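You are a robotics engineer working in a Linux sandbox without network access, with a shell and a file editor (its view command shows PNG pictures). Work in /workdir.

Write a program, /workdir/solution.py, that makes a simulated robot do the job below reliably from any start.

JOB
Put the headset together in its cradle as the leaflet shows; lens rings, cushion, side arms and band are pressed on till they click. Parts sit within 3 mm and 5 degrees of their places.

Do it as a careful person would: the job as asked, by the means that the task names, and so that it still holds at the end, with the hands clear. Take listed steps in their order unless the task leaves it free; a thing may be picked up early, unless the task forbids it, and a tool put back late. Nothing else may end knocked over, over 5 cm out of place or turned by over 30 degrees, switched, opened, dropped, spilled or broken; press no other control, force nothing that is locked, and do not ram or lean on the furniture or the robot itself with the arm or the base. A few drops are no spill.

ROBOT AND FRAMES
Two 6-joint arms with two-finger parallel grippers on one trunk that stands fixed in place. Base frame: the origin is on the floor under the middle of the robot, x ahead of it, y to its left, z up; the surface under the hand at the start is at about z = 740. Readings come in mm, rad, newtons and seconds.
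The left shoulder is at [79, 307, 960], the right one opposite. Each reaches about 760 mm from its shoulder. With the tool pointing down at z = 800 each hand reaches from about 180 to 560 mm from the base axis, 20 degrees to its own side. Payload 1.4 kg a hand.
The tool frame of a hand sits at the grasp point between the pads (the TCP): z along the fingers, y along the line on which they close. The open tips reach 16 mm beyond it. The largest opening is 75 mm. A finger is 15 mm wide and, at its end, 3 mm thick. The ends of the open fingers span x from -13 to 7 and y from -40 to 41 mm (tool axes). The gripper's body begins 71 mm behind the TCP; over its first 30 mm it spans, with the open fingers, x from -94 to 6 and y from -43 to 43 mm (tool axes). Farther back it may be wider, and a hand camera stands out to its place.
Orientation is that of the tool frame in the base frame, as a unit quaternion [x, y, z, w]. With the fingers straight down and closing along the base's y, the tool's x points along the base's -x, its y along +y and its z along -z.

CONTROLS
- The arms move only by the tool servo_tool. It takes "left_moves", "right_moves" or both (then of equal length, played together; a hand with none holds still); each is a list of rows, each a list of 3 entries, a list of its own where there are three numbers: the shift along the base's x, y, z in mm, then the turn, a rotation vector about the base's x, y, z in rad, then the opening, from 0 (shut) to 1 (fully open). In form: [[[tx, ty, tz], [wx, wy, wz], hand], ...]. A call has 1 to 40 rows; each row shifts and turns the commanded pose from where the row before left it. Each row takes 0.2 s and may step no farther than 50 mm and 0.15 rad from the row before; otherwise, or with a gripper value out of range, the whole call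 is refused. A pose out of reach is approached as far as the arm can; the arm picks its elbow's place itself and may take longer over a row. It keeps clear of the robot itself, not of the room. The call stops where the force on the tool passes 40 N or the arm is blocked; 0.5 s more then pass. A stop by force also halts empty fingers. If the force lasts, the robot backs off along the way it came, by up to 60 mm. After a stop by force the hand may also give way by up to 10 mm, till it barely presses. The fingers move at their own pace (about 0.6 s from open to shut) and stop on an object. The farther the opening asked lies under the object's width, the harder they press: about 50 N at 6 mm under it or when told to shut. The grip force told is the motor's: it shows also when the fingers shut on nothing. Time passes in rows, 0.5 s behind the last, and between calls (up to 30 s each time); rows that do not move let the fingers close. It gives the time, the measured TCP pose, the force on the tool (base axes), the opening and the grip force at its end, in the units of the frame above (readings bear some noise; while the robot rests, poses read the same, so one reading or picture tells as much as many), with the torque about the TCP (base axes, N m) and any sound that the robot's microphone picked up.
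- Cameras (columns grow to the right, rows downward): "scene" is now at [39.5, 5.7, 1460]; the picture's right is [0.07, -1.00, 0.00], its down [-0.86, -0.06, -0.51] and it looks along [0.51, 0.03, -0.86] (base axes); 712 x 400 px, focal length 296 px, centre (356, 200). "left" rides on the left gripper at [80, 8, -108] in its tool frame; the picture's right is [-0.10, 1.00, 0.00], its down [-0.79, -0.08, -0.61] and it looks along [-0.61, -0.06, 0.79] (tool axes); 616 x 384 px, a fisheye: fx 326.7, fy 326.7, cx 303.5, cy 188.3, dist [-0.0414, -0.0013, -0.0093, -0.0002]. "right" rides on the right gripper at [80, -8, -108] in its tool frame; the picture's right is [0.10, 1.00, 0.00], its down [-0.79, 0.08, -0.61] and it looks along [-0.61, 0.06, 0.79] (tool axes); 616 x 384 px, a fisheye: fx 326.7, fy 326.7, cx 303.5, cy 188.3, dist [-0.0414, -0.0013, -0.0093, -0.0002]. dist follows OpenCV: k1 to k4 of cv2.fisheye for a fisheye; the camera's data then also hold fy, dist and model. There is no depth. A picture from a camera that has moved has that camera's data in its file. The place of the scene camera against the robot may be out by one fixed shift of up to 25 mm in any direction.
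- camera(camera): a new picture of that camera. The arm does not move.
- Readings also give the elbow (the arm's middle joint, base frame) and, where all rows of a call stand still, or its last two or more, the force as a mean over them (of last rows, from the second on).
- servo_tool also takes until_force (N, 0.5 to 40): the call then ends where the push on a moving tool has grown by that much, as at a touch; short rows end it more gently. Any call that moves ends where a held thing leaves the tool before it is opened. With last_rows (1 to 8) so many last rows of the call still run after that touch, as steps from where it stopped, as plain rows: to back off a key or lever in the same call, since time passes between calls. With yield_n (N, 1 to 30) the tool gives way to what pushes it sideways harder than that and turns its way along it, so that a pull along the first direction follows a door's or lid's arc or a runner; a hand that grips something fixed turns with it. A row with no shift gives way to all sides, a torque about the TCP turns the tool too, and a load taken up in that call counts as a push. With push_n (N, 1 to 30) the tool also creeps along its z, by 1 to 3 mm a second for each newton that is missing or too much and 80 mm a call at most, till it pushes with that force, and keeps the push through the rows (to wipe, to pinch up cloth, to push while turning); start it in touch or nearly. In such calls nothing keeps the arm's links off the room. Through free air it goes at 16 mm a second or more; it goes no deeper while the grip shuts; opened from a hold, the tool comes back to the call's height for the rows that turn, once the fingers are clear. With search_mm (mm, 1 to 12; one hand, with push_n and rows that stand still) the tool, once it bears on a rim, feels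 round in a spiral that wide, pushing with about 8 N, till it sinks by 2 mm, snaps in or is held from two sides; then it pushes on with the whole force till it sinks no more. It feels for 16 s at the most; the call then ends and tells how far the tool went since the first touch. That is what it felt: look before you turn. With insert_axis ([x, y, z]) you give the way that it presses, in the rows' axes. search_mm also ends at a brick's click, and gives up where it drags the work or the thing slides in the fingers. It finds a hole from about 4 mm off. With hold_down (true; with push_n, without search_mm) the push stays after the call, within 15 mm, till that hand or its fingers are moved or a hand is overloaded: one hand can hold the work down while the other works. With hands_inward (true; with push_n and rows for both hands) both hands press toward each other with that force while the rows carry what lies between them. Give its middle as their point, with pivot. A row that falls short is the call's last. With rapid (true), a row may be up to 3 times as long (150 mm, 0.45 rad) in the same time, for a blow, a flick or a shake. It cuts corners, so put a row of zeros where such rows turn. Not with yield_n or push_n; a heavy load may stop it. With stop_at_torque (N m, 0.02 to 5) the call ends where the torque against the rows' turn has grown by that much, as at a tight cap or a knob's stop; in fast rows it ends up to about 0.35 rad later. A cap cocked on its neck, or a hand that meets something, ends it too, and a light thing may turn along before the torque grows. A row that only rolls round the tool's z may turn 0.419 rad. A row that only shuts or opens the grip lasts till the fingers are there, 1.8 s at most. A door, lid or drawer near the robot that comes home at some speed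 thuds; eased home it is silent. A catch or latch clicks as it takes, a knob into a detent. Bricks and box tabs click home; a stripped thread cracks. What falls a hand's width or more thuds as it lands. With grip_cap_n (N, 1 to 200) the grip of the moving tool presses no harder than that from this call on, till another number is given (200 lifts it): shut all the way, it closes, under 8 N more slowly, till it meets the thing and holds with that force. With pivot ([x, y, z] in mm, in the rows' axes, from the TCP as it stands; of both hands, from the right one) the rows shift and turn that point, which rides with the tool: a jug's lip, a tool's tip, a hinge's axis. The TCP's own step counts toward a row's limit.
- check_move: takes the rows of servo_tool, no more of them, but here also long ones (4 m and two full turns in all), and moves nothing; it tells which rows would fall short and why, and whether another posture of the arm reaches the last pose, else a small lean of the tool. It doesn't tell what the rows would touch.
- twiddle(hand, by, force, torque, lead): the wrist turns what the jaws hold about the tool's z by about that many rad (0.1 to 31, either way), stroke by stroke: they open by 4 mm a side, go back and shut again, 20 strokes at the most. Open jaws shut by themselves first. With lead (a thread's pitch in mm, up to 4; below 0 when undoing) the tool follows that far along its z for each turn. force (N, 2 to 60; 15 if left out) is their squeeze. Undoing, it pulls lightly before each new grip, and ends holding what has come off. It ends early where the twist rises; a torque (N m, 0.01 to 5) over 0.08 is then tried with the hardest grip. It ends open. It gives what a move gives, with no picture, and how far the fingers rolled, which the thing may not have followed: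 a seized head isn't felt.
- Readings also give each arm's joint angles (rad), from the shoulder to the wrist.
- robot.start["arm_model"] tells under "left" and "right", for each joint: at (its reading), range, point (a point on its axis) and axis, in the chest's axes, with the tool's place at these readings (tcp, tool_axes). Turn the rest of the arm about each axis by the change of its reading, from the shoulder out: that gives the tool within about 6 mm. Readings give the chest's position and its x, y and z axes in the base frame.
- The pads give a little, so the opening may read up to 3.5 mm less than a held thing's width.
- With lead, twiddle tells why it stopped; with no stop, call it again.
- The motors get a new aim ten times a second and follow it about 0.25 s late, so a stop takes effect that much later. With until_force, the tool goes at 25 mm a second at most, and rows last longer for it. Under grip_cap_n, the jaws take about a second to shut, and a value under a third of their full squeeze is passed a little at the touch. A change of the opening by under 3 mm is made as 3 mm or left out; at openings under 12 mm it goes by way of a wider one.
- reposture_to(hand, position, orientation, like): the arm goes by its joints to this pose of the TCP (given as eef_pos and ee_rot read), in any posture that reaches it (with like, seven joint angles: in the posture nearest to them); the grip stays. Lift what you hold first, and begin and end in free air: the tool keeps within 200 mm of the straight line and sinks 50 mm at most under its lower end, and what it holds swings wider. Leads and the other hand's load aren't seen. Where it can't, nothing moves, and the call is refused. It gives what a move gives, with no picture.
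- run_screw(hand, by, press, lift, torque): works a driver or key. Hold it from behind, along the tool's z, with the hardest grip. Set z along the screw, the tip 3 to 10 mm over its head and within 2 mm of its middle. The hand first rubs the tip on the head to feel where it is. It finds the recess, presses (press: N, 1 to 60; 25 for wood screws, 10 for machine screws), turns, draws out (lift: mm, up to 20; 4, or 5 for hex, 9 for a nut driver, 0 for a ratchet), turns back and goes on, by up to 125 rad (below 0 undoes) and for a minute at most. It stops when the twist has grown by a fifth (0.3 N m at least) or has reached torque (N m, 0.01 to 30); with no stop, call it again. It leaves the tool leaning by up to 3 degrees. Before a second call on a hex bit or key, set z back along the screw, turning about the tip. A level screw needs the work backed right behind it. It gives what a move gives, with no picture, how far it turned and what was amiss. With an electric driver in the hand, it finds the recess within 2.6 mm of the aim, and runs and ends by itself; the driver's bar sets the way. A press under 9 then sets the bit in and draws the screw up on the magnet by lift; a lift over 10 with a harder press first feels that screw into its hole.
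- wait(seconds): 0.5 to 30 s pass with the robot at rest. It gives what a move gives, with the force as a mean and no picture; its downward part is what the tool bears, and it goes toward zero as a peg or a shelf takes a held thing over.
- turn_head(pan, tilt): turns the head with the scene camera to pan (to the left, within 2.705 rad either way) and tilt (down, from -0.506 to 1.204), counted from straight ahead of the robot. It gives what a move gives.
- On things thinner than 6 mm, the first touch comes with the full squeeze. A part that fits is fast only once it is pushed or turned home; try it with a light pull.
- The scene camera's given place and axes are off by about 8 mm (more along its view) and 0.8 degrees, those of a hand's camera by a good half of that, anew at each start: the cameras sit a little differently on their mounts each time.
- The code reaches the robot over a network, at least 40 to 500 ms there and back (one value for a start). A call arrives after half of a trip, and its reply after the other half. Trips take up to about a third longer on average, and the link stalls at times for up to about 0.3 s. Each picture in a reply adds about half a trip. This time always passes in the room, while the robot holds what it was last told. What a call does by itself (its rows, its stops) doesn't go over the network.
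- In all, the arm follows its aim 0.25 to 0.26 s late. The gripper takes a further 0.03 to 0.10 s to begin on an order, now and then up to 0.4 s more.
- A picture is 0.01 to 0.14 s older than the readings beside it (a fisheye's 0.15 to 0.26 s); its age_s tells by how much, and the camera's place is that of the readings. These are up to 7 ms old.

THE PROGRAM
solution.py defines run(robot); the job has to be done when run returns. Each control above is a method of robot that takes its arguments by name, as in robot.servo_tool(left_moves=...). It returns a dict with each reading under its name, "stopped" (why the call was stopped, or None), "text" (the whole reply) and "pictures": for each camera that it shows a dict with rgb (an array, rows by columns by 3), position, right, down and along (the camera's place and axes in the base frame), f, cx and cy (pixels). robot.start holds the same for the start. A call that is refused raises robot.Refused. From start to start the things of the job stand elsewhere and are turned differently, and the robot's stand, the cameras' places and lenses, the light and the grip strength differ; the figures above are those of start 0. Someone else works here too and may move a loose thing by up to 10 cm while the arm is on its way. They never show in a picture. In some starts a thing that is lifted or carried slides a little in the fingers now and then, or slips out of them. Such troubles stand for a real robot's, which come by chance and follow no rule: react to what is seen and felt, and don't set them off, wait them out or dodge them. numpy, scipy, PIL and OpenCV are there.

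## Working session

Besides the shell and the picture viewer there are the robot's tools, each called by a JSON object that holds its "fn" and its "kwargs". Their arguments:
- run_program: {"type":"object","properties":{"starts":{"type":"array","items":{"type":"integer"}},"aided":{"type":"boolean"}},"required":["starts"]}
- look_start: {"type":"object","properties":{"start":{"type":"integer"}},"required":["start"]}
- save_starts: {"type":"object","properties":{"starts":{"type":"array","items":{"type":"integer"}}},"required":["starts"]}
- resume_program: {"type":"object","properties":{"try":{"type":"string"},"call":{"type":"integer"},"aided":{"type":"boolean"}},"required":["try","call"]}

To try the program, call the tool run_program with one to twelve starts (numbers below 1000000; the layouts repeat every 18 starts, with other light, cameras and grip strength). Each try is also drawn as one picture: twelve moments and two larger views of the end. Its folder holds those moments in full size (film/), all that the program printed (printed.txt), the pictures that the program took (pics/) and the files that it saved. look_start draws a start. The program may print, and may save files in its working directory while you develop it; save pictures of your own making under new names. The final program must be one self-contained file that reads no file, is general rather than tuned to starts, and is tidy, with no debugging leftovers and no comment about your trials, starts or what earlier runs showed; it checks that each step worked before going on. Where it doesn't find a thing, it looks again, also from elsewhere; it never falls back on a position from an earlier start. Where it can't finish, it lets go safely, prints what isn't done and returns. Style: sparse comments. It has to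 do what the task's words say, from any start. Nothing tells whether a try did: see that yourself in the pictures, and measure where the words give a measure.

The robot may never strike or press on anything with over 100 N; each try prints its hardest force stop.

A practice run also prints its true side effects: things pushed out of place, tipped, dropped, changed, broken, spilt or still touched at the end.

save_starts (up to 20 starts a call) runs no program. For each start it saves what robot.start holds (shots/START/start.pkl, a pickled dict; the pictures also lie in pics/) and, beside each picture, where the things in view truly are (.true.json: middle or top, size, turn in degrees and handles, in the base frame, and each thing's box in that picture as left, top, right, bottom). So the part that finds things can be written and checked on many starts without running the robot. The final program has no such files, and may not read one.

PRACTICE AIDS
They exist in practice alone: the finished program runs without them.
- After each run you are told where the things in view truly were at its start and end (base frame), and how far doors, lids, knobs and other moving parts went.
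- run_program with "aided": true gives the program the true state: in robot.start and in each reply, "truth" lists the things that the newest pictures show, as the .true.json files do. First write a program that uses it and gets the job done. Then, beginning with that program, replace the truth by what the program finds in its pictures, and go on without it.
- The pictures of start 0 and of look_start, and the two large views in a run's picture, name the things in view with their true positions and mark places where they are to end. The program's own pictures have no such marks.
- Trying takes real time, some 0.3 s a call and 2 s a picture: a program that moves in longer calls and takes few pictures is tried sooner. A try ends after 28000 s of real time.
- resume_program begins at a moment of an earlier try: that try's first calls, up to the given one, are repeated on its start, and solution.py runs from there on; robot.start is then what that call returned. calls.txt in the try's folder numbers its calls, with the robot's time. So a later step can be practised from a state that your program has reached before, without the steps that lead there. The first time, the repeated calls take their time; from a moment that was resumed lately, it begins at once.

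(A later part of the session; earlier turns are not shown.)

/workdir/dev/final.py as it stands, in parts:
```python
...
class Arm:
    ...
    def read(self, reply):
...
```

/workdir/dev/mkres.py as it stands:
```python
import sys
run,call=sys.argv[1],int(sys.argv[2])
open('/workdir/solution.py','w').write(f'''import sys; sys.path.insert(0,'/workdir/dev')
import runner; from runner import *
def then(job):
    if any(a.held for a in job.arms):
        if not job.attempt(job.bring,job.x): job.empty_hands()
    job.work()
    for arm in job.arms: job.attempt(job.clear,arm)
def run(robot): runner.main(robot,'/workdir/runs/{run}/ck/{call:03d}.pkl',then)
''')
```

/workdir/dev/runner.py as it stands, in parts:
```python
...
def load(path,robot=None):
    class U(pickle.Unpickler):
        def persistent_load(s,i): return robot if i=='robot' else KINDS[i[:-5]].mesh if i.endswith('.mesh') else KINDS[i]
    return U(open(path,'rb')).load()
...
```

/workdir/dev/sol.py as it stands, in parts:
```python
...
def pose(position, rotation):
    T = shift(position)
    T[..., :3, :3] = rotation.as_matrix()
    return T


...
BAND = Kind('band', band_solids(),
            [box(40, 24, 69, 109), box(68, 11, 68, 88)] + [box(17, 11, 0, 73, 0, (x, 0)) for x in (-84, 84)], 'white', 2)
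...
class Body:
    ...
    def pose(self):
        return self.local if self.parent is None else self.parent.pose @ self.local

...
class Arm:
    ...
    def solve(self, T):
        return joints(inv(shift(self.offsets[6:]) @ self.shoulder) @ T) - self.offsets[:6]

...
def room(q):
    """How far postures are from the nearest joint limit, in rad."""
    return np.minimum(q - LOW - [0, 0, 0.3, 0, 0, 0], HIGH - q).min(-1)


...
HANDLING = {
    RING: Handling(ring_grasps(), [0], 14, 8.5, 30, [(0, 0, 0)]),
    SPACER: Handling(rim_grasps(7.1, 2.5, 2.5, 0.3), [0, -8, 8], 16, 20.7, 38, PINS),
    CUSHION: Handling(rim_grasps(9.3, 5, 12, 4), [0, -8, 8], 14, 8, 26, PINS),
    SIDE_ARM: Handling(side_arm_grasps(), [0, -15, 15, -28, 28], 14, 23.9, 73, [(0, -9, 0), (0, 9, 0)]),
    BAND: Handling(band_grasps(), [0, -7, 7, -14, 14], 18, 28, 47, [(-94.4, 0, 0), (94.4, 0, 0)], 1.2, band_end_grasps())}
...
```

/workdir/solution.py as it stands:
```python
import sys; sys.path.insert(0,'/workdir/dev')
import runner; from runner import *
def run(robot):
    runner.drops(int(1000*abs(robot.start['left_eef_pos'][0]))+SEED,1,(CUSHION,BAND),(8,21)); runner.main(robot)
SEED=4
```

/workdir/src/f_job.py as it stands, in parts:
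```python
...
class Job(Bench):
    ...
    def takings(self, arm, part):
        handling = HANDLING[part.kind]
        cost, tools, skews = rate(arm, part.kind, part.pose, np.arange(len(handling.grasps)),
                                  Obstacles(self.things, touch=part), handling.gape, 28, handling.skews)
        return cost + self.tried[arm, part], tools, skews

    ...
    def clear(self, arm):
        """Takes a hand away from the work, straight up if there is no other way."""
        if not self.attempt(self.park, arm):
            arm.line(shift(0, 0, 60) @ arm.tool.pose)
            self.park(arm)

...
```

```bash
cd /workdir && cat > /tmp/t.py <<'E'
import sys; sys.path.insert(0,'/workdir/dev')
from runner import *
job=load('/workdir/runs/030_start16/ck/304.pkl'); job.tried.clear()
band=[b for b in job.things if b.kind is BAND][0]
print(band.pose.round(2).tolist())
arm=job.arms[1]; H=HANDLING[BAND]
c,tools,sk=job.takings(arm,band); print(np.flatnonzero(np.isfinite(c)),c[np.isfinite(c)])
tools=band.pose@BAND.alike[:,None]@H.grasps
q=arm.solve(tools); r=room(q)
for a,i in zip(*np.nonzero(r>0.0)): print(a,i,tools[a,i,:3,3],tools[a,i,:3,2],round(r[a,i],2))
E
python3 /tmp/t.py
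```

```text
[[-0.51, 0.01, -0.86, 770.15], [-0.86, 0.0, 0.51, -554.76], [0.01, 1.0, 0.01, 757.56], [0.0, 0.0, 0.0, 1.0]]
[] []
0 12 [ 681.6 -505.6  758.4] [ 1.   0.2 -0. ] 0.26
0 13 [ 681.6 -504.9  758.4] [ 1.   0.1 -0. ] 0.44
0 14 [ 681.7 -504.3  758.4] [ 1. -0. -0.] 0.37
0 15 [ 681.9 -503.6  758.4] [ 1.  -0.1 -0. ] 0.3
0 16 [ 682.2 -503.   758.4] [ 1.  -0.3 -0. ] 0.25
0 17 [ 682.5 -502.4  758.4] [ 0.9 -0.4 -0. ] 0.21
0 18 [ 682.9 -501.9  758.4] [ 0.9 -0.5 -0. ] 0.2
0 19 [ 683.4 -501.4  758.4] [ 0.8 -0.6 -0. ] 0.2
0 20 [ 683.9 -501.   758.4] [ 0.7 -0.7 -0. ] 0.22
0 21 [ 684.5 -500.7  758.4] [ 0.6 -0.8 -0. ] 0.26
0 22 [ 685.1 -500.5  758.4] [ 0.5 -0.9 -0. ] 0.31
0 23 [ 685.8 -500.3  758.4] [ 0.4 -0.9 -0. ] 0.39
0 24 [ 686.4 -500.2  758.4] [ 0.2 -1.  -0. ] 0.36
0 25 [ 687.1 -500.2  758.3] [ 0.1 -1.   0. ] 0.16
1 15 [ 682.9 -501.9  758.4] [ 0.6 -0.8 -0. ] 0.23
1 16 [ 682.5 -502.4  758.4] [ 0.7 -0.7 -0. ] 0.43
1 17 [ 682.1 -503.   758.4] [ 0.8 -0.6 -0. ] 0.37
1 18 [ 681.9 -503.6  758.4] [ 0.9 -0.5 -0. ] 0.3
1 19 [ 681.7 -504.3  758.4] [ 0.9 -0.4 -0. ] 0.25
1 20 [ 681.6 -504.9  758.4] [ 1.  -0.3 -0. ] 0.21
1 21 [ 681.6 -505.6  758.4] [ 1.  -0.1 -0. ] 0.2
1 22 [ 681.7 -506.3  758.4] [ 1. -0. -0.] 0.2
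1 23 [ 681.9 -506.9  758.4] [ 1.   0.1 -0. ] 0.22
1 24 [ 682.1 -507.5  758.4] [ 1.   0.2 -0. ] 0.26
1 25 [ 682.4 -508.1  758.4] [ 0.9  0.4 -0. ] 0.31
1 26 [ 682.8 -508.6  758.4] [ 0.9  0.5 -0. ] 0.39
1 27 [ 683.3 -509.1  758.4] [ 0.8  0.6 -0. ] 0.29
1 28 [ 683.8 -509.5  758.4] [ 0.7  0.7 -0. ] 0.14
```

```bash
cd /workdir && python3 dev/mkres.py 030_start1 307 && sed -n 305,309p runs/030_start1/calls.txt | cut -c1-120; ./nv 030_start1 290 | head -30
```

```text
305 732.6 s camera
306 741.7 s servo_tool
307 742.0 s camera
308 752.2 s servo_tool
309 752.5 s camera
[291] DROP band [526.2 -129.5 903.3] 0
[291] TROUBLE the band was let go
[307] fallen band 0.53 0.85 667 [663.8 -212.9 794.7] [0 -0 -1]
[307] hunt band [[0.09, 203.53], [0.07, 147.22], [0.09, 134.87]] -12.01 -13.26
[307] fallen band 0.53 0.08 485 [664 -211 794.6] [-0 -0 1]
[307] hunt band [[0.23, 229.27], [0.15, 235.98], [0.23, 187.06]] -8.83 20.31
[307] fallen band 0.47 0.85 665 [663.8 -212.9 794.8] [0 0 -1]
[307] hunt band [[0.09, 203.81], [0.07, 141.38], [0.08, 145.57]] -12.18 -13.84
[307] fallen band 0.47 0.08 490 [662.6 -217.3 793.9] [0.1 -0 1 ]
[307] hunt band [[0.21, 219.01], [0.12, 214.79], [0.17, 200.04]] -10.12 16.27
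[307] fallen band 0.38 0.76 670 [663 -212.4 794.8] [-0 0 -1]
[307] hunt band [[0.03, 165.53], [0.07, 166.86], [0.1, 104.19]] -12.07 -13.25
[307] fallen band 0.38 0.06 436 [652.2 -214.6 794.4] [0 0.1 1 ]
[307] hunt band [[0.17, 264.47], [0.17, 203.81], [0.15, 210.71]] -10.58 20.52
[307] fallen band 0.37 0.86 672 [664.1 -213.3 794.9] [-0 -0 -1]
[307] hunt band [[0.05, 213.89], [0.08, 161.56], [0.05, 187.84]] -13.89 -14.05
[307] fallen band 0.37 0.06 563 [668.6 -227.4 795.8] [-0.1 0.1 1 ]
[307] FOUND 0.85 [663.8 -212.9 794.7] [0 -0 -1] True
[307] TROUBLE no way to take the band
[319] fallen band 0.52 0.83 681 [663.5 -214.6 794.1] [0 -0 -1]
[319] hunt band [[0.05, 199.97], [0.06, 131.97], [0.1, 125.03]] -12.21 -14.59
[319] fallen band 0.52 0.07 456 [663.1 -213.1 794.2] [-0 -0.1 1 ]
[319] hunt band [[0.24, 241.31], [0.5, 242.83], [0.39, 210.24]] -0.96 15.94
[319] fallen band 0.45 0.75 692 [663.6 -216 795.4] [0 0 -1]
[319] hunt band [[0.07, 198.93], [0.04, 126.44], [0.05, 129.48]] -12.67 -14.33
[319] fallen band 0.45 0.06 454 [663.6 -223.4 794.7] [-0 -0 1]
[319] hunt band [[0.2, 244.34], [0.22, 234.65], [0.19, 217.27]] -9 19.61
[319] fallen band 0.43 0.83 688 [663.7 -214.8 794.2] [0 -0 -1]
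[319] hunt band [[0.06, 179.99], [0.06, 178.37], [0.04, 145.49]] -13.40 -13.57
[319] fallen band 0.43 0.06 503 [664.9 -223.3 798 ] [-0.1 0 1 ]
```

{"fn": "resume_program", "kwargs": {"try": "030_start1", "call": 307}}

```text
start 1: the program ran to its end; ended at 788 s after 12 calls; force stops 0; side effects: none; picture: runs/031_start1/film.png
truly, at the start (base frame, mm): spacer frame middle [351.0, -53.0, 746.0], turned -92.0 degrees; lens ring middle [621.0, -135.0, 747.0], turned -32.0 degrees; side arm middle [460.0, -229.0, 807.0], turned 12.0 degrees; lens ring middle [355.0, -296.0, 747.0], turned -76.0 degrees; side arm middle [504.0, -219.0, 807.0], turned 12.0 degrees; face cushion middle [455.0, 264.0, 754.0], turned -122.0 degrees; battery band middle [437.0, -428.0, 798.0], turned 29.0 degrees; headset visor middle [500.0, -30.0, 783.0], turned -90.0 degrees; slotted block middle [482.0, -224.0, 752.0], turned 12.0 degrees; band rest middle [523.0, -415.0, 751.0], turned 8.0 degrees
truly, at the end (base frame, mm): spacer frame middle [499.0, -31.0, 800.0], turned -90.0 degrees; lens ring middle [509.0, 1.0, 802.0], turned -2.0 degrees; side arm middle [499.0, -125.0, 832.0], turned 91.0 degrees; lens ring middle [509.0, -63.0, 802.0], turned -90.0 degrees; side arm middle [499.0, 63.0, 832.0], turned 89.0 degrees; face cushion middle [499.0, -31.0, 820.0], turned -90.0 degrees; battery band middle [667.0, -219.0, 794.0], turned 96.0 degrees; slotted block middle [482.0, -222.0, 752.0], turned 12.0 degrees; headset visor middle [499.0, -31.0, 783.0], turned -90.0 degrees; leaflet middle [795.0, -47.0, 873.0], turned -90.0 degrees; band rest middle [523.0, -415.0, 751.0], turned 8.0 degrees
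~~^^^^^^^^^^^^
  File "/workdir/dev/sol.py", line 1823, in plan
    takings = {arm: self.takings(arm, part) for arm in self.arms}
                    ~~~~~~~~~~~~^^^^^^^^^^^
  File "/workdir/dev/sol.py", line 1796, in takings
    return cost + self.tried[arm, part], tools, skews
           ~~~~~^~~~~~~~~~~~~~~~~~~~~~~
ValueError: operands could not be broadcast together with shapes (185,) (111,)
```

```bash
cd /workdir && sed -i 's/^def then(job):$/def then(job):\n    job.tried.clear()/' dev/mkres.py && python3 dev/mkres.py 030_start1 307 && cat solution.py
```

```text
import sys; sys.path.insert(0,'/workdir/dev')
import runner; from runner import *
def then(job):
    job.tried.clear()
    if any(a.held for a in job.arms):
        if not job.attempt(job.bring,job.x): job.empty_hands()
    job.work()
    for arm in job.arms: job.attempt(job.clear,arm)
def run(robot): runner.main(robot,'/workdir/runs/030_start1/ck/307.pkl',then)
```

{"fn": "resume_program", "kwargs": {"try": "030_start1", "call": 307}}

```text
start 1: the program ran to its end; ended at 938 s after 71 calls; force stops 0; side effects: none; picture: runs/032_start1/film.png
truly, at the start (base frame, mm): spacer frame middle [351.0, -53.0, 746.0], turned -92.0 degrees; lens ring middle [621.0, -135.0, 747.0], turned -32.0 degrees; side arm middle [460.0, -229.0, 807.0], turned 12.0 degrees; lens ring middle [355.0, -296.0, 747.0], turned -76.0 degrees; side arm middle [504.0, -219.0, 807.0], turned 12.0 degrees; face cushion middle [455.0, 264.0, 754.0], turned -122.0 degrees; battery band middle [437.0, -428.0, 798.0], turned 29.0 degrees; headset visor middle [500.0, -30.0, 783.0], turned -90.0 degrees; slotted block middle [482.0, -224.0, 752.0], turned 12.0 degrees; band rest middle [523.0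, -415.0, 751.0], turned 8.0 degrees
truly, at the end (base frame, mm): spacer frame middle [499.0, -31.0, 800.0], turned -90.0 degrees; lens ring middle [509.0, 1.0, 802.0], turned -2.0 degrees; side arm middle [499.0, -125.0, 832.0], turned 91.0 degrees; lens ring middle [509.0, -63.0, 802.0], turned -90.0 degrees; side arm middle [499.0, 63.0, 832.0], turned 89.0 degrees; face cushion middle [499.0, -31.0, 820.0], turned -90.0 degrees; battery band middle [499.0, -31.0, 919.0], turned -90.0 degrees
```

```bash
cd /workdir && ./nv 032_start1 0 'settle|find|study|lifted|checkpoint|hunt|fallen|lean' | head -50; ls runs/030_start12/ck | tail -8 | tr '\n' ' '; ./nv 030_start12 250 | grep -E "DROP|TROUBLE" | head -3; python3 dev/mkres.py 030_start12 $(ls runs/030_start12/ck | tail -5 | head -1 | cut -c1-3); tail -1 solution.py
```

```text
[319] FOUND 0.86 [664 -214.5 794.5] [-0 0 -1] True
[319] band right 26.82 174 0 [402 88.2 763.5]
[322] close 0.86
[327] at grasp [0.4 -1.1 0.6 0 -0.3 -0.2] [1.5, -1.4, -0.5]
[328] width 12.70 13.20 [0.8 -1.1 1 0 -0.4 -0.2]
[335] down [0.5 1.2 0.5 0.3 -0.1 0.2] [-0.1, -0.5, 1.3]
[341] refound band [-2.5 -2.2 -1.1]
[341] band left 6.71 55 0 direct
[344] close 0.71
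[347] at grasp [0.3 0.1 0.9 0 -0.1 -0.1] [0.0, -0.5, 1.2]
[348] width 38.60 39 [0.7 -0.1 0.5 0 -0.2 0.2]
[350] lookouts 4 [0 1 2 3] [9.6 15.6 15.7 15.7]
[351] watching [323.7 -87.5 145.9]
[353] seen [-2.3 1.3 37.5 1.6 1.7 -0.3] 0.23/117 0.15/144 blur 8.57 [0 -0 0 -0 -0 -0]
[354] watching [335.3 0.5 144.6]
[356] seen [22 2.2 36.3 1.9 3 -1.8] 0.74/125 0.77/133 blur 1.30 [1 -0.1 24.7 1.3 -1.5 0.1]
[361] seen [1.9 1 37.1 -0.1 -0.2 -0.1] 0.73/124 0.95/140 blur 1.20 [-0.4 -0.1 0.9 -0.2 -0.4 0.1]
[365] before [0.7 0.4 32.9 -0.1 0 0.1]
[369] seen [0.1 0.2 20.8 -0.3 -0.2 0 ] 0.81/121 0.93/131 blur 1.11 [-0.1 -0 0.3 -0 -0.1 -0 ]
[373] seen [0.3 0.3 1.5 -0.2 0.6 -0.3] 0.82/116 0.89/152 blur 1.05 [-0 -0 0 0.1 -0 -0 ]
[374] heard snap
[375] opened [-0.1 -1.2 2.5 -0.7 -0.1 -0.2]
[378] end 270s real, 31s cpu
263.pkl 274.pkl 279.pkl 296.pkl 312.pkl 328.pkl 344.pkl 360.pkl [277] DROP band [521.1 41.3 932.5] 0
[277] TROUBLE the band was let go
[296] TROUBLE no way to take the band
def run(robot): runner.main(robot,'/workdir/runs/030_start12/ck/296.pkl',then)
```

{"fn": "resume_program", "kwargs": {"try": "030_start12", "call": 296}}

```text
start 12: the program ran to its end; ended at 931 s after 74 calls; force stops 0; side effects: none; picture: runs/033_start12/film.png
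truly, at the start (base frame, mm): spacer frame middle [444.0, 273.0, 746.0], turned -177.0 degrees; lens ring middle [309.0, -36.0, 747.0], turned -104.0 degrees; side arm middle [363.0, -221.0, 807.0], turned 11.0 degrees; lens ring middle [492.0, -90.0, 747.0], turned 127.0 degrees; side arm middle [407.0, -212.0, 807.0], turned 11.0 degrees; face cushion middle [362.0, 450.0, 754.0], turned 175.0 degrees; battery band middle [589.0, -352.0, 794.0], turned -126.0 degrees; slotted block middle [385.0, -217.0, 752.0], turned 11.0 degrees; band rest middle [480.0, -305.0, 751.0], turned 0.0 degrees
truly, at the end (base frame, mm): spacer frame middle [499.0, 71.0, 800.0], turned -90.0 degrees; lens ring middle [509.0, 103.0, 802.0], turned -93.0 degrees; side arm middle [499.0, 165.0, 832.0], turned 90.0 degrees; lens ring middle [509.0, 39.0, 802.0], turned 157.0 degrees; side arm middle [499.0, -23.0, 832.0], turned 91.0 degrees; face cushion middle [499.0, 71.0, 820.0], turned -90.0 degrees; battery band middle [499.0, 71.0, 919.0], turned 90.0 degrees
```

```bash
cd /workdir && cat src/a_base.py && cat build.py dev/mkfinal.py
```

```text
"""Puts the headset together in its cradle: lens rings, spacer, cushion, side arms, band."""
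import re
from collections import defaultdict, namedtuple
from itertools import chain, product

import cv2
import numpy as np
from scipy.linalg import block_diag
from scipy.spatial.transform import Rotation

TABLE = 740.0
UP = np.array([0, 0, 1.])
DEG = np.pi / 180
SCALE = np.repeat([1, 100], 3)


class Trouble(Exception):
    pass


class Dropped(Trouble):
    pass


def note(*args):
    pass


# ---------------------------------------------------------------- poses

def unit(v):
    return v / np.maximum(np.linalg.norm(v, axis=-1, keepdims=True), 1e-12)


def norm(v):
    return np.linalg.norm(v, axis=-1)


def shift(x, y=None, z=None):
    p = np.asarray(x, float) if y is None else np.stack(np.broadcast_arrays(x, y, z), -1)
    T = np.zeros(p.shape[:-1] + (4, 4)) + np.eye(4)
    T[..., :3, 3] = p
    return T


def turn(axis, angle):
    i, j = {'x': (1, 2), 'y': (2, 0), 'z': (0, 1)}[axis]
    T = np.zeros(np.shape(angle) + (4, 4)) + np.eye(4)
    T[..., i, i] = T[..., j, j] = np.cos(angle)
    T[..., j, i] = np.sin(angle)
    T[..., i, j] = -np.sin(angle)
    return T


def pose(position, rotation):
    T = shift(position)
    T[..., :3, :3] = rotation.as_matrix()
    return T


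def inv(T):
    return np.linalg.inv(T)


def apply(T, points):
    return points @ np.swapaxes(T[..., :3, :3], -1, -2) + (T[:3, 3] if T.ndim == 2 else T[..., None, :3, 3])


def gap(A, B):
    """The shift and the turn, in base axes, that take pose A to pose B."""
    R = B[..., :3, :3] @ np.swapaxes(A[..., :3, :3], -1, -2)
    return np.concatenate([B[..., :3, 3] - A[..., :3, 3], Rotation.from_matrix(R).as_rotvec()], -1)


def nudge(T, e):
    out = shift(T[..., :3, 3] + e[..., :3])
    out[..., :3, :3] = Rotation.from_rotvec(e[..., 3:]).as_matrix() @ T[..., :3, :3]
    return out


def turned(covariance, T):
    R = block_diag(T[:3, :3], T[:3, :3])
    return R @ covariance @ R.T


def spread(mm, degrees, T=np.eye(4)):
    """Covariance of a pose, from its deviations along and about the axes of T."""
    return turned(np.diag(np.r_[np.broadcast_to(mm, 3), np.broadcast_to(degrees, 3) * DEG] ** 2), T)


# ---------------------------------------------------------------- kinematics

UPPER, FORE, KINK, JUT, DROP = 264.0, 252.2, 0.2402, 20.0, 73.8
TOOL = turn('y', np.pi) @ shift(44.4, 0, 166.5)
LOW = np.array([-1.7, -1.536, KINK, -1.536, -1.536, -2.059])
HIGH = np.array([1.7, 2.059, 3.05, 1.536, 1.536, 2.059])


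def links(q):
    """Frames of the six joints and the tool, from the shoulder; q is signed alike for both arms."""
    frames = [turn('z', q[..., 0])]
    for reach, axis, angle in [(shift(JUT, 0, 0), 'y', q[..., 1]), (shift(0, 0, UPPER), 'y', q[..., 2] - KINK),
                               (shift(0, 0, FORE), 'y', q[..., 3] + KINK - np.pi),
                               (shift(0, 0, -DROP), 'x', q[..., 4]), (np.eye(4), 'z', q[..., 5])]:
        frames.append(frames[-1] @ reach @ turn(axis, angle))
    return frames + [frames[-1] @ TOOL]


def joints(T):
    """Inverse of links; out of reach, the elbow angle comes out under its limit."""
    W = T @ inv(TOOL)
    az = np.arctan2(W[..., 1, 3], W[..., 0, 3])
    W = turn('z', -az) @ W
    pitch = np.arctan2(W[..., 0, 2], W[..., 2, 2])
    x, z = W[..., 0, 3] + DROP * np.sin(pitch) - JUT, W[..., 2, 3] + DROP * np.cos(pitch)
    c = (x * x + z * z - UPPER ** 2 - FORE ** 2) / (2 * UPPER * FORE)
    bend = np.arccos(np.clip(c, -1, 1))
    lift = np.arctan2(x, z) - np.arctan2(FORE * np.sin(bend), UPPER + FORE * np.cos(bend))
    return np.stack([az, lift, bend + KINK - np.maximum(c - 1, 0), np.pi + pitch - lift - bend - KINK,
                     -np.arcsin(np.clip(W[..., 1, 2], -1, 1)), np.arctan2(W[..., 1, 0], W[..., 1, 1])], -1)


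def jacobian(q):
    frames = links(q)
    columns = []
    for F, k in zip(frames, (2, 1, 1, 1, 0, 2)):
        axis = F[..., :3, k]
        columns.append(np.concatenate([np.cross(axis, frames[-1][..., :3, 3] - F[..., :3, 3]), axis], -1))
    return np.stack(columns, -1)
import sys
parts=['a_base','b_shapes','c_vision','d_arm','e_plan','f_job']
def source():
    out=''
    for p in parts:
        s=open(f'/workdir/src/{p}.py').read()
        out+='\n'+s.split('#CUT\n')[1] if '#CUT' in s else s
    return out
if __name__=='__main__': open('/workdir/dev/sol.py','w').write(source())
"""Strips the practice hooks from the built source."""
import ast,sys,re
sys.path.insert(0,'/workdir'); import build
src=build.source().replace("; self.costs = np.sort(cost)","")
tree=ast.parse(src); lines=src.split('\n'); drop=set()
def hook(n):
    if isinstance(n,ast.Expr) and isinstance(n.value,ast.Call):
        f=n.value.func
        return isinstance(f,ast.Name) and f.id=='note' or isinstance(f,ast.Attribute) and f.attr in('seen','dump','checkpoint')
    if isinstance(n,ast.If): return all(hook(x) for x in n.body) and not n.orelse
    if isinstance(n,ast.FunctionDef): return n.name in('note','seen','dump','checkpoint','show')
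    if isinstance(n,ast.Assign):
        t=ast.unparse(n.targets[0]); return t in('self.x','before')
for n in ast.walk(tree):
    if hook(n): drop|=set(range(n.lineno-1-len(getattr(n,'decorator_list',[])),n.end_lineno))
out='\n'.join(l for i,l in enumerate(lines) if i not in drop)
out=re.sub(r'\n\n\n+(?=    )','\n\n',out); out=re.sub(r'\n{4,}','\n\n\n',out)
ast.parse(out); open(sys.argv[1] if len(sys.argv)>1 else '/workdir/dev/final.py','w').write(out)
print(len(out.split('\n')),'lines', [l for l in out.split('\n') if len(l)>125].__len__(),'long')
```

```bash
cd /workdir && cat src/c_vision.py
```

```text
from b_shapes import *
#CUT

# ---------------------------------------------------------------- vision

# Mean and deviation of each tone in log red/green, log blue/green and log brightness against the table.
TONE_MEAN = np.array([(-0.44, 0, -0.1), (-0.06, -0.01, 0.15), (-0.09, 0.06, -0.95), (0.11, -0.29, -0.05),
                      (0.42, -0.58, -0.05), (-0.72, 0.37, -0.15)], np.float32)
TONE_SD = np.array([(0.08, 0.04, 0.25), (0.06, 0.04, 0.22), (0.06, 0.045, 0.4), (0.055, 0.05, 0.3),
                    (0.13, 0.17, 0.35), (0.2, 0.1, 0.35)], np.float32)


class Picture:
    def __init__(self, data, eye):
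        self.eye, self.f, self.k = eye, data['f'], data.get('dist')
        self.c = np.array([data['cx'], data['cy']])
        self.size = np.array(data['rgb'].shape[1::-1])
        self.image = cv2.GaussianBlur(data['rgb'].astype(np.float32), (0, 0), 0.7)
        self.tone_maps, self.hand = None, []

    def keep(self):
        """Fixes the camera, and the hand that it rides on, where they now are."""
        hand = Body(None, self.eye.parent.pose)
        hand.mesh = self.eye.parent.mesh
        self.eye, self.hand = Body(None, self.eye.local, hand), [hand] if hand.mesh else []
        return self

    def radius(self, t):
        k, s = self.k, t * t
        return t * (1 + s * (k[0] + s * (k[1] + s * (k[2] + s * k[3]))))

    def project(self, points):
        P = apply(inv(self.eye.pose), points)
        if self.k is None:
            return self.c + self.f * P[..., :2] / np.maximum(P[..., 2:], 1e-3)
        r = np.maximum(norm(P[..., :2]), 1e-9)[..., None]
        return self.c + self.f * self.radius(np.minimum(np.arctan2(r, P[..., 2:]), 1.35)) * P[..., :2] / r

    def slopes(self, points):
        """Where points show, and how that changes as they move along x, y and z."""
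        uv = self.project(points)
        return uv, np.stack([self.project(points + 0.1 * e) - uv for e in np.eye(3)], -1) * 10

    def rays(self, uv):
        m = (uv - self.c) / self.f
        r = np.maximum(norm(m), 1e-9)[..., None]
        angles = np.linspace(0, 1.35, 400)
        t = np.arctan(r) if self.k is None else np.interp(r, self.radius(angles), angles)
        return np.concatenate([np.sin(t) * m / r, np.cos(t)], -1) @ self.eye.pose[:3, :3].T

    def inside(self, uv, border=4):
        return (uv > border).all(-1) & (uv < self.size - 1 - border).all(-1)

    def pixel(self, uv):
        uv = np.clip(np.rint(uv).astype(int), 0, self.size - 1)
        return uv[..., 1], uv[..., 0]

    def features(self):
        log = np.log(self.image + 12)
        x = np.stack([log[..., 0] - log[..., 1], log[..., 2] - log[..., 1], log.max(-1)], -1)
        teal = (x[..., 0] < -0.2) & (np.abs(x[..., 1]) < 0.15)
        x[..., 1:] -= np.median(x[teal], 0)[1:] if teal.mean() > 0.03 else (0, 5.1)
        return x

    def tones(self):
        """For each tone, how well each pixel agrees with it; nil at the picture's border."""
        if self.tone_maps is None:
            z = (self.features()[None] - TONE_MEAN[:, None, None]) / TONE_SD[:, None, None]
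            self.tone_maps = 1 / (1 + ((z * z).sum(-1) / 8) ** 3)
            self.tone_maps[:, [0, -1]] = self.tone_maps[:, :, [0, -1]] = 0
        return self.tone_maps


def cast(origin, rays, bodies):
    """For each ray: the distance to the first body that it meets, that body's index, and the face."""
    depth, owner, face = np.full(len(rays), np.inf), np.full(len(rays), -1), np.zeros(len(rays), int)
    rays = rays.astype(np.float32)
    for k, body in enumerate(bodies):
        mesh = body.mesh
        corners = (apply(body.pose, mesh.V) - origin)[mesh.F]
        planes = np.cross(np.roll(corners, -1, 1), np.roll(corners, -2, 1))
        det = (corners[:, 0] * planes[:, 0]).sum(1)
        planes, towards = planes.astype(np.float32), unit(corners)
        for a, b in zip(mesh.first, mesh.first[1:]):
            axis = unit(towards[a:b].sum((0, 1)))
            cone = (towards[a:b] @ axis).min()
            near = np.flatnonzero(rays @ axis >= (cone - 1e-5 if cone > 0 else -1))
            if len(near):
                front = a + np.flatnonzero(det[a:b] < 0)
                u, v, w = (rays[near] @ planes[front, i].T for i in range(3))
                r, c = np.nonzero((u <= 0) & (v <= 0) & (w <= 0))
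                d = det[front[c]] / np.minimum(u[r, c] + v[r, c] + w[r, c], -1e-9)
                order = np.argsort(-d)
                order = order[d[order] < depth[near[r[order]]]]
                hit = near[r[order]]
                depth[hit], owner[hit], face[hit] = d[order], k, front[c[order]]
    return depth, owner, face


class Outline:
    """Points on the edges of a body that a picture should show, each with the change of colour across it."""

    def __init__(self, picture, body, scene):
        self.picture, self.body, scene = picture, body, scene + picture.hand
        mesh, T, origin = body.mesh, body.pose, picture.eye.pose[:3, 3]
        sight = apply(inv(T), origin) - mesh.P
        left, right = ((mesh.N[side] * sight).sum(1) > 0 for side in (mesh.left, mesh.right))
        index = np.flatnonzero((left != right) | (left & mesh.sharp))
        P = apply(T, mesh.P[index])
        uv = picture.project(P)
        along, distance = picture.project(P + mesh.D[index] @ T[:3, :3].T) - uv, norm(P - origin)
        keep = picture.inside(uv) & (norm(along) * distance > 0.3 * picture.f)
        keep &= (P - origin) @ picture.eye.pose[:3, 2] > np.maximum(20, 0.6 * distance * (picture.k is not None))
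        index, uv, distance, along = index[keep], uv[keep], distance[keep], unit(along[keep])
        across = np.c_[-along[:, 1], along[:, 0]]
        rays = picture.rays(uv + np.array([-0.3, 0.3, -1.6, 1.6])[:, None, None] * across)
        depth, owner, face = (x.reshape(4, -1) for x in cast(origin, rays.reshape(-1, 3), scene))
        paint, light = np.zeros(depth.shape, int), np.ones(depth.shape)
        for k in np.unique(owner[owner >= 0]):
            other, faces = scene[k], face[owner == k]
            paint[owner == k] = other.mesh.paint[faces]
            light[owner == k] = 0.75 + 0.25 * other.mesh.N[faces] @ other.pose[2, :3]
        colour = PAINT_RGB[paint] * light[..., None]
        step = colour[1] - colour[0]
        seen = (depth[:2].max(0) > distance - 0.6) & (depth[:2].min(0) > distance * (1 - 4 / picture.f) - 1.5)
        own = owner[:2] == scene.index(body)
        seen &= own.any(0) & (norm(step) > 14)
        seen &= norm(colour[3] - colour[2] - step) < 0.5 * norm(step)
        self.points, self.across, self.step = mesh.P[index[seen]], across[seen], step[seen]
        self.open = (owner[:2] < 0).any(0)[seen]
        self.outward = (own[0] * 1. - own[1])[seen]
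        self.density = np.minimum(1, picture.f / distance[seen])
        self.colour = np.where(own[0, :, None], colour[0], colour[1])[seen]
        unshaded = norm(PAINT_RGB[paint[1]] - PAINT_RGB[paint[0]])[seen]
        self.contrast = np.minimum(1, np.minimum(norm(self.step), unshaded + 20) / 70)

    def only(self, keep):
        for name in ('points', 'across', 'step', 'open', 'outward', 'density', 'colour', 'contrast'):
            setattr(self, name, getattr(self, name)[keep])
        return self

    def measure(self, uv, reach):
        """How far across each point the picture's edge lies, and how clear it is."""
        t = np.arange(-reach - 1, reach + 1.01, 0.5)
        along = np.c_[self.across[:, 1], -self.across[:, 0]]
        lines = [(uv[:, None] + t[:, None] * self.across[:, None] + k * along[:, None]).astype(np.float32)
                 for k in (-1, 0, 1)]
        profile = sum(cv2.remap(self.picture.image, line, None, cv2.INTER_CUBIC, borderMode=cv2.BORDER_REPLICATE)
                      for line in lines) / 3
        change, t = profile[:, 2:] - profile[:, :-2], t[1:-1]
        g = np.einsum('ntc,nc->nt', change, unit(self.step))
        g = np.where(self.open[:, None], np.maximum(g, 0.5 * norm(change)), g)
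        peak = (g[:, 1:-1] >= g[:, :-2]) & (g[:, 1:-1] > g[:, 2:])
        merit = peak * np.minimum(g[:, 1:-1], 0.3 * norm(self.step)[:, None]) * np.exp(-(t[1:-1] / reach) ** 2)
        j = merit.argmax(1) + 1
        a, b, c = (g[np.arange(len(j)), j + k] for k in (-1, 0, 1))
        offset = t[j] + 0.25 * (a - c) / np.minimum(a - 2 * b + c, -1e-6)
        return np.clip(offset, -reach, reach), np.clip((b - 2) / 10, 0, 1) * (merit.max(1) > 0)

    def tally(self):
        if not len(self.points):
            return 0, 0
        uv = self.picture.project(apply(self.body.pose, self.points))
        offset, weight = self.measure(uv, 2)
        behind = self.picture.image[self.picture.pixel(uv + 3 * self.outward[:, None] * self.across)]
        contrast = np.minimum(self.contrast, np.where(self.open, np.maximum(norm(behind - self.colour) / 70, 0.25), 1))
        return contrast @ ((np.abs(offset) < 1) * np.minimum(1, 2 * weight)), contrast.sum()

    def levers(self, bodies):
        """Where the points show, and how they move across their edges with the pose of each of these bodies."""
        P = apply(self.body.pose, self.points)
        uv, slopes = self.picture.slopes(P)
        a = np.einsum('ni,nij->nj', self.across, slopes)
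        seen, seeing = self.body.chain(), self.picture.eye.chain()
        return uv, np.hstack([((b in seen) - (b in seeing)) * np.c_[a, np.cross(P - b.pose[:3, 3], a)] for b in bodies])


def support(outlines):
    """The share of the edge points that the pictures bear out, and their number; faint edges count less."""
    found, count = np.sum([(0, 0)] + [o.tally() for o in outlines], 0)
    return found / max(count, 1), count


def jiggle(outlines, body, covariance, start):
    """Tries poses of one body all over its range of doubt, and keeps the one whose edges match best."""
    outlines = [o for o in outlines if len(o.points)]
    rng, root, best = np.random.default_rng(0), np.linalg.cholesky(covariance), np.zeros(6)
    for blur, scale in ((4, 1.3), (2.5, 0.5), (1.5, 0.2)):
        tries = np.vstack([best, best + scale * rng.normal(size=(900, 6))])
        body.pose = start
        moves = nudge(start, tries @ root.T) @ inv(start)
        merit = -0.002 * (tries ** 2).sum(1)
        for o in outlines:
            k = slice(None, None, len(o.points) // 150 + 1)
            P = apply(o.body.pose, o.points[k])
            pixel = o.picture.pixel(o.picture.project(apply(moves if body in o.body.chain() else inv(moves), P)))
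            image = cv2.GaussianBlur(o.picture.image, (0, 0), blur)
            change = sum(np.gradient(image, axis=1 - i)[pixel] * o.across[k, i, None] for i in (0, 1))
            match = (change * o.step[k]).sum(-1) / norm(o.step[k]) ** 2 * 2.5 * blur
            merit += np.clip(match, -0.5, 0.7).mean(1) * len(o.points) / sum(len(x.points) for x in outlines)
        best = tries[merit.argmax()]
    body.pose = nudge(start, root @ best)


class Fit:
    """Moves the bodies in doubt (body: covariance) till the outlines lie on the edges in the pictures."""

    def __init__(self, doubt, start=None):
        self.bodies = sorted(doubt, key=lambda b: len(b.chain()))
        self.prior = [Body(None, start[b] if start else b.local, b.parent) for b in self.bodies]
        self.belief = block_diag(*[inv(doubt[b]) for b in self.bodies])
        self.evidence, self.outlines = 0 * self.belief, []

    def refine(self, outlines, reaches):
        for reach in reaches:
            self.evidence, pull = 0 * self.belief, np.zeros(len(self.belief))
            for o in outlines:
                if len(o.points):
                    uv, J = o.levers(self.bodies)
                    offset, weight = o.measure(uv, reach)
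                    weight = weight * o.density / (1 + (offset / (0.3 * reach)) ** 2) / (0.4 * reach) ** 2
                    # Blur and shade may swell or shrink a whole outline, which says nothing about its pose.
                    swell = weight * o.outward
                    weighted = J.T * weight - np.outer(J.T @ swell, swell) / (swell @ o.outward + 8)
                    self.evidence += weighted @ J
                    pull += weighted @ offset
            off = np.concatenate([gap(p.pose, b.pose) for p, b in zip(self.prior, self.bodies)])
            step = np.linalg.solve(self.evidence + self.belief, pull - self.belief @ off)
            for b, e in zip(self.bodies, step.reshape(-1, 6)):
                b.pose = nudge(b.pose, e)

    def foresee(self, outlines):
        """The evidence that these outlines would give."""
        levers = [o.levers(self.bodies)[1] * (o.contrast * o.density ** 0.5)[:, None] for o in outlines if len(o.points)]
        return sum((J.T @ J / (1 + len(J) / 100) for J in levers), 0 * self.belief)

    def support(self, bodies, pictures=None):
        return support([o for o in self.outlines if o.body in bodies and (pictures is None or o.picture in pictures)])

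    def block(self, matrix, body):
        i = 6 * self.bodies.index(body)
        return matrix[i:i + 6, i:i + 6]

    def doubt(self, body):
        return self.block(inv(self.evidence / 4 + self.belief), body)

    def blur(self, body, points, against):
        """How far (mm) these points of a body may be from where they seem, measured from another body."""
        worst, covariance = 0, inv(self.evidence / 4 + self.belief)
        for P in apply(body.pose, points):
            J = np.hstack([((b in body.chain()) - (b in against.chain())) *
                           np.c_[np.eye(3), np.cross(P - b.pose[:3, 3], np.eye(3))] for b in self.bodies])
            worst = max(worst, np.trace(J @ covariance @ J.T))
        return np.sqrt(worst)

    def lesson(self, body):
        """What the pictures alone say about one body: their weight, and their pull away from its present pose."""
        belief = self.block(self.belief, body)
        weight = inv(self.block(inv(self.evidence + self.belief), body)) - belief
        return weight, belief @ gap(self.prior[self.bodies.index(body)].pose, body.pose)


def align(pictures, targets, scene, doubt, hunts=()):
    """Fits the targets' outlines. A hunt names a body to seek within a wider doubt if some things fit some pictures badly."""
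    start = {b: b.local for b in doubt}

    def attempt(doubt):
        fit = Fit(doubt, start)
        fit.refine([Outline(p, b, scene) for p in pictures for b in targets], (7, 5, 4))
        fit.outlines = [Outline(p, b, scene) for p in pictures for b in targets]
        for least in (0.3, 0.5):
            fit.refine([o for o in fit.outlines if len(o.points) > 9 and support([o])[0] > least], (3 - (least > 0.4), 2))
        merit = sum((share - 0.4) * np.sqrt(count) for share, count in (support([o]) for o in fit.outlines))
        return merit, fit, doubt, {b: b.local for b in doubt}

    best = attempt(doubt)
    for body, wide, views, things in hunts:
        shares = [best[1].support(things, [p]) for p in views]
        if any(share < 0.72 and count > 9 for share, count in shares):
            body.local = start[body]
            jiggle([Outline(p, b, scene) for p in views for b in things], body, wide, body.pose)
            other = attempt({**best[2], body: wide})
            note('     hunt', body.kind and body.kind.name, np.round(shares, 2).tolist(), best[0], other[0])
            best = other if other[0] > best[0] + 0.3 else best
            for b, T in best[3].items():
                b.local = T
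    return best[1]


def pattern(body, origin, number):
    """Points on a body and round it, as seen from a place, with their tones and weights."""
    ahead = unit(body.middle - origin)
    side = unit(np.cross(ahead, [1, 0.1, 0]))
    axes = np.array([side, np.cross(ahead, side), ahead])
    V = (apply(body.pose, body.mesh.V) - origin) @ axes.T
    flat = V[:, :2] / V[:, 2:]
    pitch = np.sqrt(np.ptp(flat, axis=0).prod() / number)
    grid = np.meshgrid(*[np.arange(x.min() - 1.5 * pitch, x.max() + 2 * pitch, pitch) for x in flat.T], [1.])
    rays = unit(np.stack(grid, -1).reshape(-1, 3) @ axes)
    depth, owner, face = cast(origin, rays, [body])
    hit = owner == 0
    total, count = (cv2.blur(np.where(hit, x, 0.).reshape(grid[0].shape), (3, 3)).ravel() for x in (depth, 1))
    tone = np.where(hit, PAINT_TONE[body.mesh.paint[face]], 0)
    use = (count > 0.01) & (tone != TONES.index('other'))
    tone = tone[use]
    weight = (tone > 0) / np.sqrt(np.bincount(tone)[tone])
    weight = 0.65 * weight / weight.sum() + 0.35 * (tone == 0) / (tone == 0).sum()
    return origin + rays[use] * np.where(hit[use], depth[use], total[use] / count[use])[:, None], tone, weight


def scan(picture, kind, lie, spots):
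    """Matches the tones of a thing lying near any of these spots on the table; gives (merit, pose), best first."""
    maps = picture.tones().copy()
    own = TONES.index(kind.tone)
    maps[0] = (1 + maps[0] - maps[own]) / 2

    def match(P, tone, weight, shifts):
        uv, slopes = picture.slopes(P)
        v, u = picture.pixel(uv[..., None, :] + shifts @ np.swapaxes(slopes, -1, -2))
        return weight @ maps[tone[:, None], v, u]

    def square(half, step):
        return np.stack(np.meshgrid(*[np.arange(-half, half + 1, step)] * 2, [0.]), -1).reshape(-1, 3)

    yaws = np.arange(-135, -44, 10) if kind is LEAFLET else np.arange(0, 360 / (kind.turns if abs(lie[2, 2]) > 0.9 else 1), 15)
    turns = turn('z', yaws * DEG)
    P, tone, weight = pattern(Body(kind, lie), 3000 * UP, 100)
    rough, wide, near = [], square(28, 8), square(10, 2.5)
    for spot in spots:
        place = shift(*spot, TABLE)
        points, chief = apply(place @ turns, P), tone == own
        if match(points[::3, chief], tone[chief], np.ones(chief.sum()) / chief.sum(), wide[::3]).max() > 0.2:
            merit = match(points, tone, weight, wide)
            rough += [(m.max(), shift(wide[m.argmax()]) @ place @ T @ lie) for m, T in zip(merit, turns)]
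    fine = []
    for _, T in distinct(rough, 20, 0.4)[:12]:
        for a in (-7, 0, 7) if len(turns) > 1 else (0,):
            body = Body(kind, nudge(T, np.r_[0, 0, 0, 0, 0, a * DEG]))
            merit = match(*pattern(body, picture.eye.pose[:3, 3], 500), near)
            fine.append((merit.max(), shift(near[merit.argmax()]) @ body.pose))
    return distinct(fine, 20, 0.4)


def distinct(found, mm, angle):
    kept = []
    for merit, T in sorted(found, key=lambda x: -x[0])[:200]:
        if all(norm(T[:3, 3] - K[:3, 3]) > mm or norm(gap(T, K)[3:]) > angle for _, K in kept):
            kept.append((merit, T))
    return kept


class Residue:
    """What a picture shows besides the known things: how much better each tone fits each pixel than they do."""

    def __init__(self, picture, known):
        self.picture, self.origin, scene = picture, picture.eye.pose[:3, 3], known + picture.hand
        rays = picture.rays(np.stack(np.meshgrid(*[np.arange(0, n, 2) for n in picture.size]), -1))
        self.depth, owner, face = (x.reshape(rays.shape[:2]) for x in cast(self.origin, rays.reshape(-1, 3), scene))
        maps = picture.tones()[:, ::2, ::2]
        ground = rays[..., :2] * (TABLE - self.origin[2]) / np.minimum(rays[..., 2:], -0.2)
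        table = ground[cv2.erode(maps[0], np.ones((5, 5))) > 0.5]
        low, high = np.percentile(table, (0.2, 99.8), axis=0) if len(table) else (0, 0)
        expected = np.where(((ground > low) & (ground < high)).all(-1), 0, len(maps))
        for k, body in enumerate(scene):
            expected[owner == k] = len(maps) if body.kind is LEAFLET else PAINT_TONE[body.mesh.paint[face[owner == k]]]
        near = [cv2.dilate(np.float32(expected == t), np.ones((3, 3))) for t in range(len(maps) + 1)]
        self.gains = self.sharp = maps - (maps * np.maximum(near[:-1], near[-1])).max(0)

    def soften(self, mm, distance):
        sigma, gains = mm * self.picture.f / distance / 2, np.maximum(self.sharp, self.sharp * min(1, 3 / mm) ** 2)
        self.gains = np.array([cv2.GaussianBlur(gain, (0, 0), sigma) for gain in gains])
        self.gains[:, [0, -1]] = self.gains[:, :, [0, -1]] = 0

    def gain(self, points, tones, slack):
        v, u = (x // 2 for x in self.picture.pixel(self.picture.project(points)))
        return self.gains[tones, v, u] * (norm(points - self.origin) < self.depth[v, u] + slack)


def seek(views, kind, middle, reach):
    """The likeliest poses, at any tilt, of a thing that shows in these residues within some reach of a place."""
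    rng, mesh = np.random.default_rng(0), kind.mesh
    corners, tones = mesh.V[mesh.F] - mesh.middle, PAINT_TONE[mesh.paint]
    area = norm(np.cross(corners[:, 1] - corners[:, 0], corners[:, 2] - corners[:, 0])) * (tones != TONES.index('other'))
    faces = np.searchsorted(np.cumsum(area), (np.arange(150) + 0.5) / 150 * area.sum())
    points = np.einsum('ni,nij->nj', rng.dirichlet([1, 1, 1], len(faces)), corners[faces])
    size = norm(points).mean()

    def soften(mm):
        for view in views:
            view.soften(mm, norm(np.r_[middle, TABLE] - view.origin))

    def merit(T, mm):
        P, N = apply(T, points), mesh.N[faces] @ np.swapaxes(T[:, :3, :3], 1, 2)
        gains = [view.gain(P, tones[faces], 3 + mm) * np.maximum((unit(view.origin - P) * N).sum(-1), 0) for view in views]
        return 4 * np.mean(gains, (0, 2)) - (np.maximum(TABLE - P[..., 2].min(1), 0) / (10 + 5 * mm)) ** 2

    soften(0.6 * size)
    spots = rng.uniform(np.r_[np.maximum(middle - reach, (250, -700)), TABLE + 5],
                        np.r_[np.minimum(middle + reach, (850, 750)), TABLE + 110], (40000, 3))
    spots = spots[np.argsort(-sum(view.gain(spots, TONES.index(kind.tone), size) for view in views))[:1500]]
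    T = pose(np.tile(spots, (4, 1)), Rotation.random(6000, random_state=0))
    for mm, keep, tries in ((12, 500, 8), (7, 200, 12), (4, 80, 30), (2, 40, 40), (1, 30, 40)):
        soften(mm)
        T = T[np.argsort(-merit(T, mm))[:keep]]
        for scale in (1, 0.8, 0.6, 0.4):
            steps = rng.normal(size=(tries, keep, 6)) * scale * mm * np.repeat([1, 1.3 / size], 3)
            steps[0] = 0
            T = nudge(np.tile(T, (tries, 1, 1)), steps.reshape(-1, 6)).reshape(tries, keep, 4, 4)
            T = T[np.array([merit(row, mm) for row in T]).argmax(0), np.arange(keep)]
    found = distinct(zip(merit(T, 1), T), 10, 0.3 if kind.turns < 3 else np.inf)
    return [(merit, T @ shift(-mesh.middle)) for merit, T in found[:4]]
```

```bash
cd /workdir && python3 build.py && python3 dev/mkfinal.py && awk 'length>122 {print FILENAME":"NR": "length": "$0}' dev/final.py; grep -n " $" dev/final.py | head; cat > dev/unused.py <<'E'
import ast,collections,sys
src=open('/workdir/dev/final.py').read(); t=ast.parse(src)
loads=collections.Counter(); attrs=collections.Counter()
for n in ast.walk(t):
    if isinstance(n,ast.Name) and isinstance(n.ctx,ast.Load): loads[n.id]+=1
    if isinstance(n,ast.Attribute) and isinstance(n.ctx,ast.Load): attrs[n.attr]+=1
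for n in ast.walk(t):
    if isinstance(n,(ast.FunctionDef,ast.ClassDef)) and not loads[n.name] and not attrs[n.name] and not n.name.startswith('__'): print('def',n.name)
    if isinstance(n,ast.Attribute) and isinstance(n.ctx,ast.Store) and not attrs[n.attr]: print('attr',n.attr)
    if isinstance(n,ast.alias) and not loads[n.asname or n.name]: print('import',n.name)
for n in t.body:
    if isinstance(n,ast.Assign):
        for x in ast.walk(n):
            if isinstance(x,ast.Name) and isinstance(x.ctx,ast.Store) and not loads[x.id]: print('global',x.id)
for f in ast.walk(t):
    if isinstance(f,ast.FunctionDef):
        L={x.id for x in ast.walk(f) if isinstance(x,ast.Name) and isinstance(x.ctx,ast.Load)}
        S={x.id for x in ast.walk(f) if isinstance(x,ast.Name) and isinstance(x.ctx,ast.Store)}|{a.arg for a in f.args.args}
        if S-L-{'_','self'}: print('local',f.name,S-L-{'_'})
E
python3 dev/unused.py
```

```text
2004 lines 10 long
dev/final.py:615: 126:     """Fits the targets' outlines. A hunt names a body to seek within a wider doubt if some things fit some pictures badly."""
dev/final.py:675: 127:     yaws = np.arange(-135, -44, 10) if kind is LEAFLET else np.arange(0, 360 / (kind.turns if abs(lie[2, 2]) > 0.9 else 1), 15)
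dev/final.py:744: 123:         gains = [view.gain(P, tones[faces], 3 + mm) * np.maximum((unit(view.origin - P) * N).sum(-1), 0) for view in views]
dev/final.py:788: 128:     rows = [(front, inner), (front, outer), (back, inner), (back, inner + 2.8), ((front + back) / 2, (inner + outer) / 2 + 1.4)]
dev/final.py:1088: 123:         BAND: [STANDING] + [shift(0, 0, z) @ turn('x', a * DEG) @ shift(0, 0, -54) for z, a in ((19.5, 80.5), (23.5, 90))]}
dev/final.py:1205: 124:         np.arange(-180, 180, 15) * DEG, np.arange(20, 71, 10) * DEG, distances, np.arange(-90, 91, 22.5) * DEG, [0.3, 0.1]))
dev/final.py:1583: 134:         postures = [arm.aim(T) for T in (self.above(handling.hover), self.above(0), withdrawn(part.kind, self.goal(), self.above(0)))]
dev/final.py:1584: 128:         marks = np.vstack([apply(self.goal(h), handling.guides) for h in (self.engage - 25, self.engage, handling.hover + 15)] +
dev/final.py:1589: 145:         anchors, scene, poses = [b for b in bench.things if self.base.chain()[-1] in b.chain()], bench.scene(), (arm.tool.pose, helper.tool.pose)
dev/final.py:1590: 130:         doubt = {**bench.doubts(bench.arms, anchors), helper.tool: spread(3, 0.6), part: turned(arm.grip_doubt(1), arm.tool.pose)}
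dev/final.py:1688: 134:             if share > 0.55 and count > 15 and beside < 2.5 and height < 3.5 - 1.5 * self.final and part.pose[2, 2] > np.cos(3 * DEG):
dev/final.py:1765: 130:         x, y, yaw = (v.ravel() for v in np.meshgrid(np.arange(330, 600, 45), np.arange(-450, 460, 45), np.arange(12) * np.pi / 6))
dev/final.py:1807: 123:             for i in np.argsort(there + np.minimum(on, 30) + way - 50 * np.array([bool(base) for base, _ in places]))[:30]:
dev/final.py:1950: 126:         self.tried[plan.arm, part] += 1.5 * (norm(gap(HANDLING[kind].grasps[plan.grasp], HANDLING[kind].grasps) * SCALE) < 25)
global _
global _
local survey {'fit'}
local seated {'attempt'}
```

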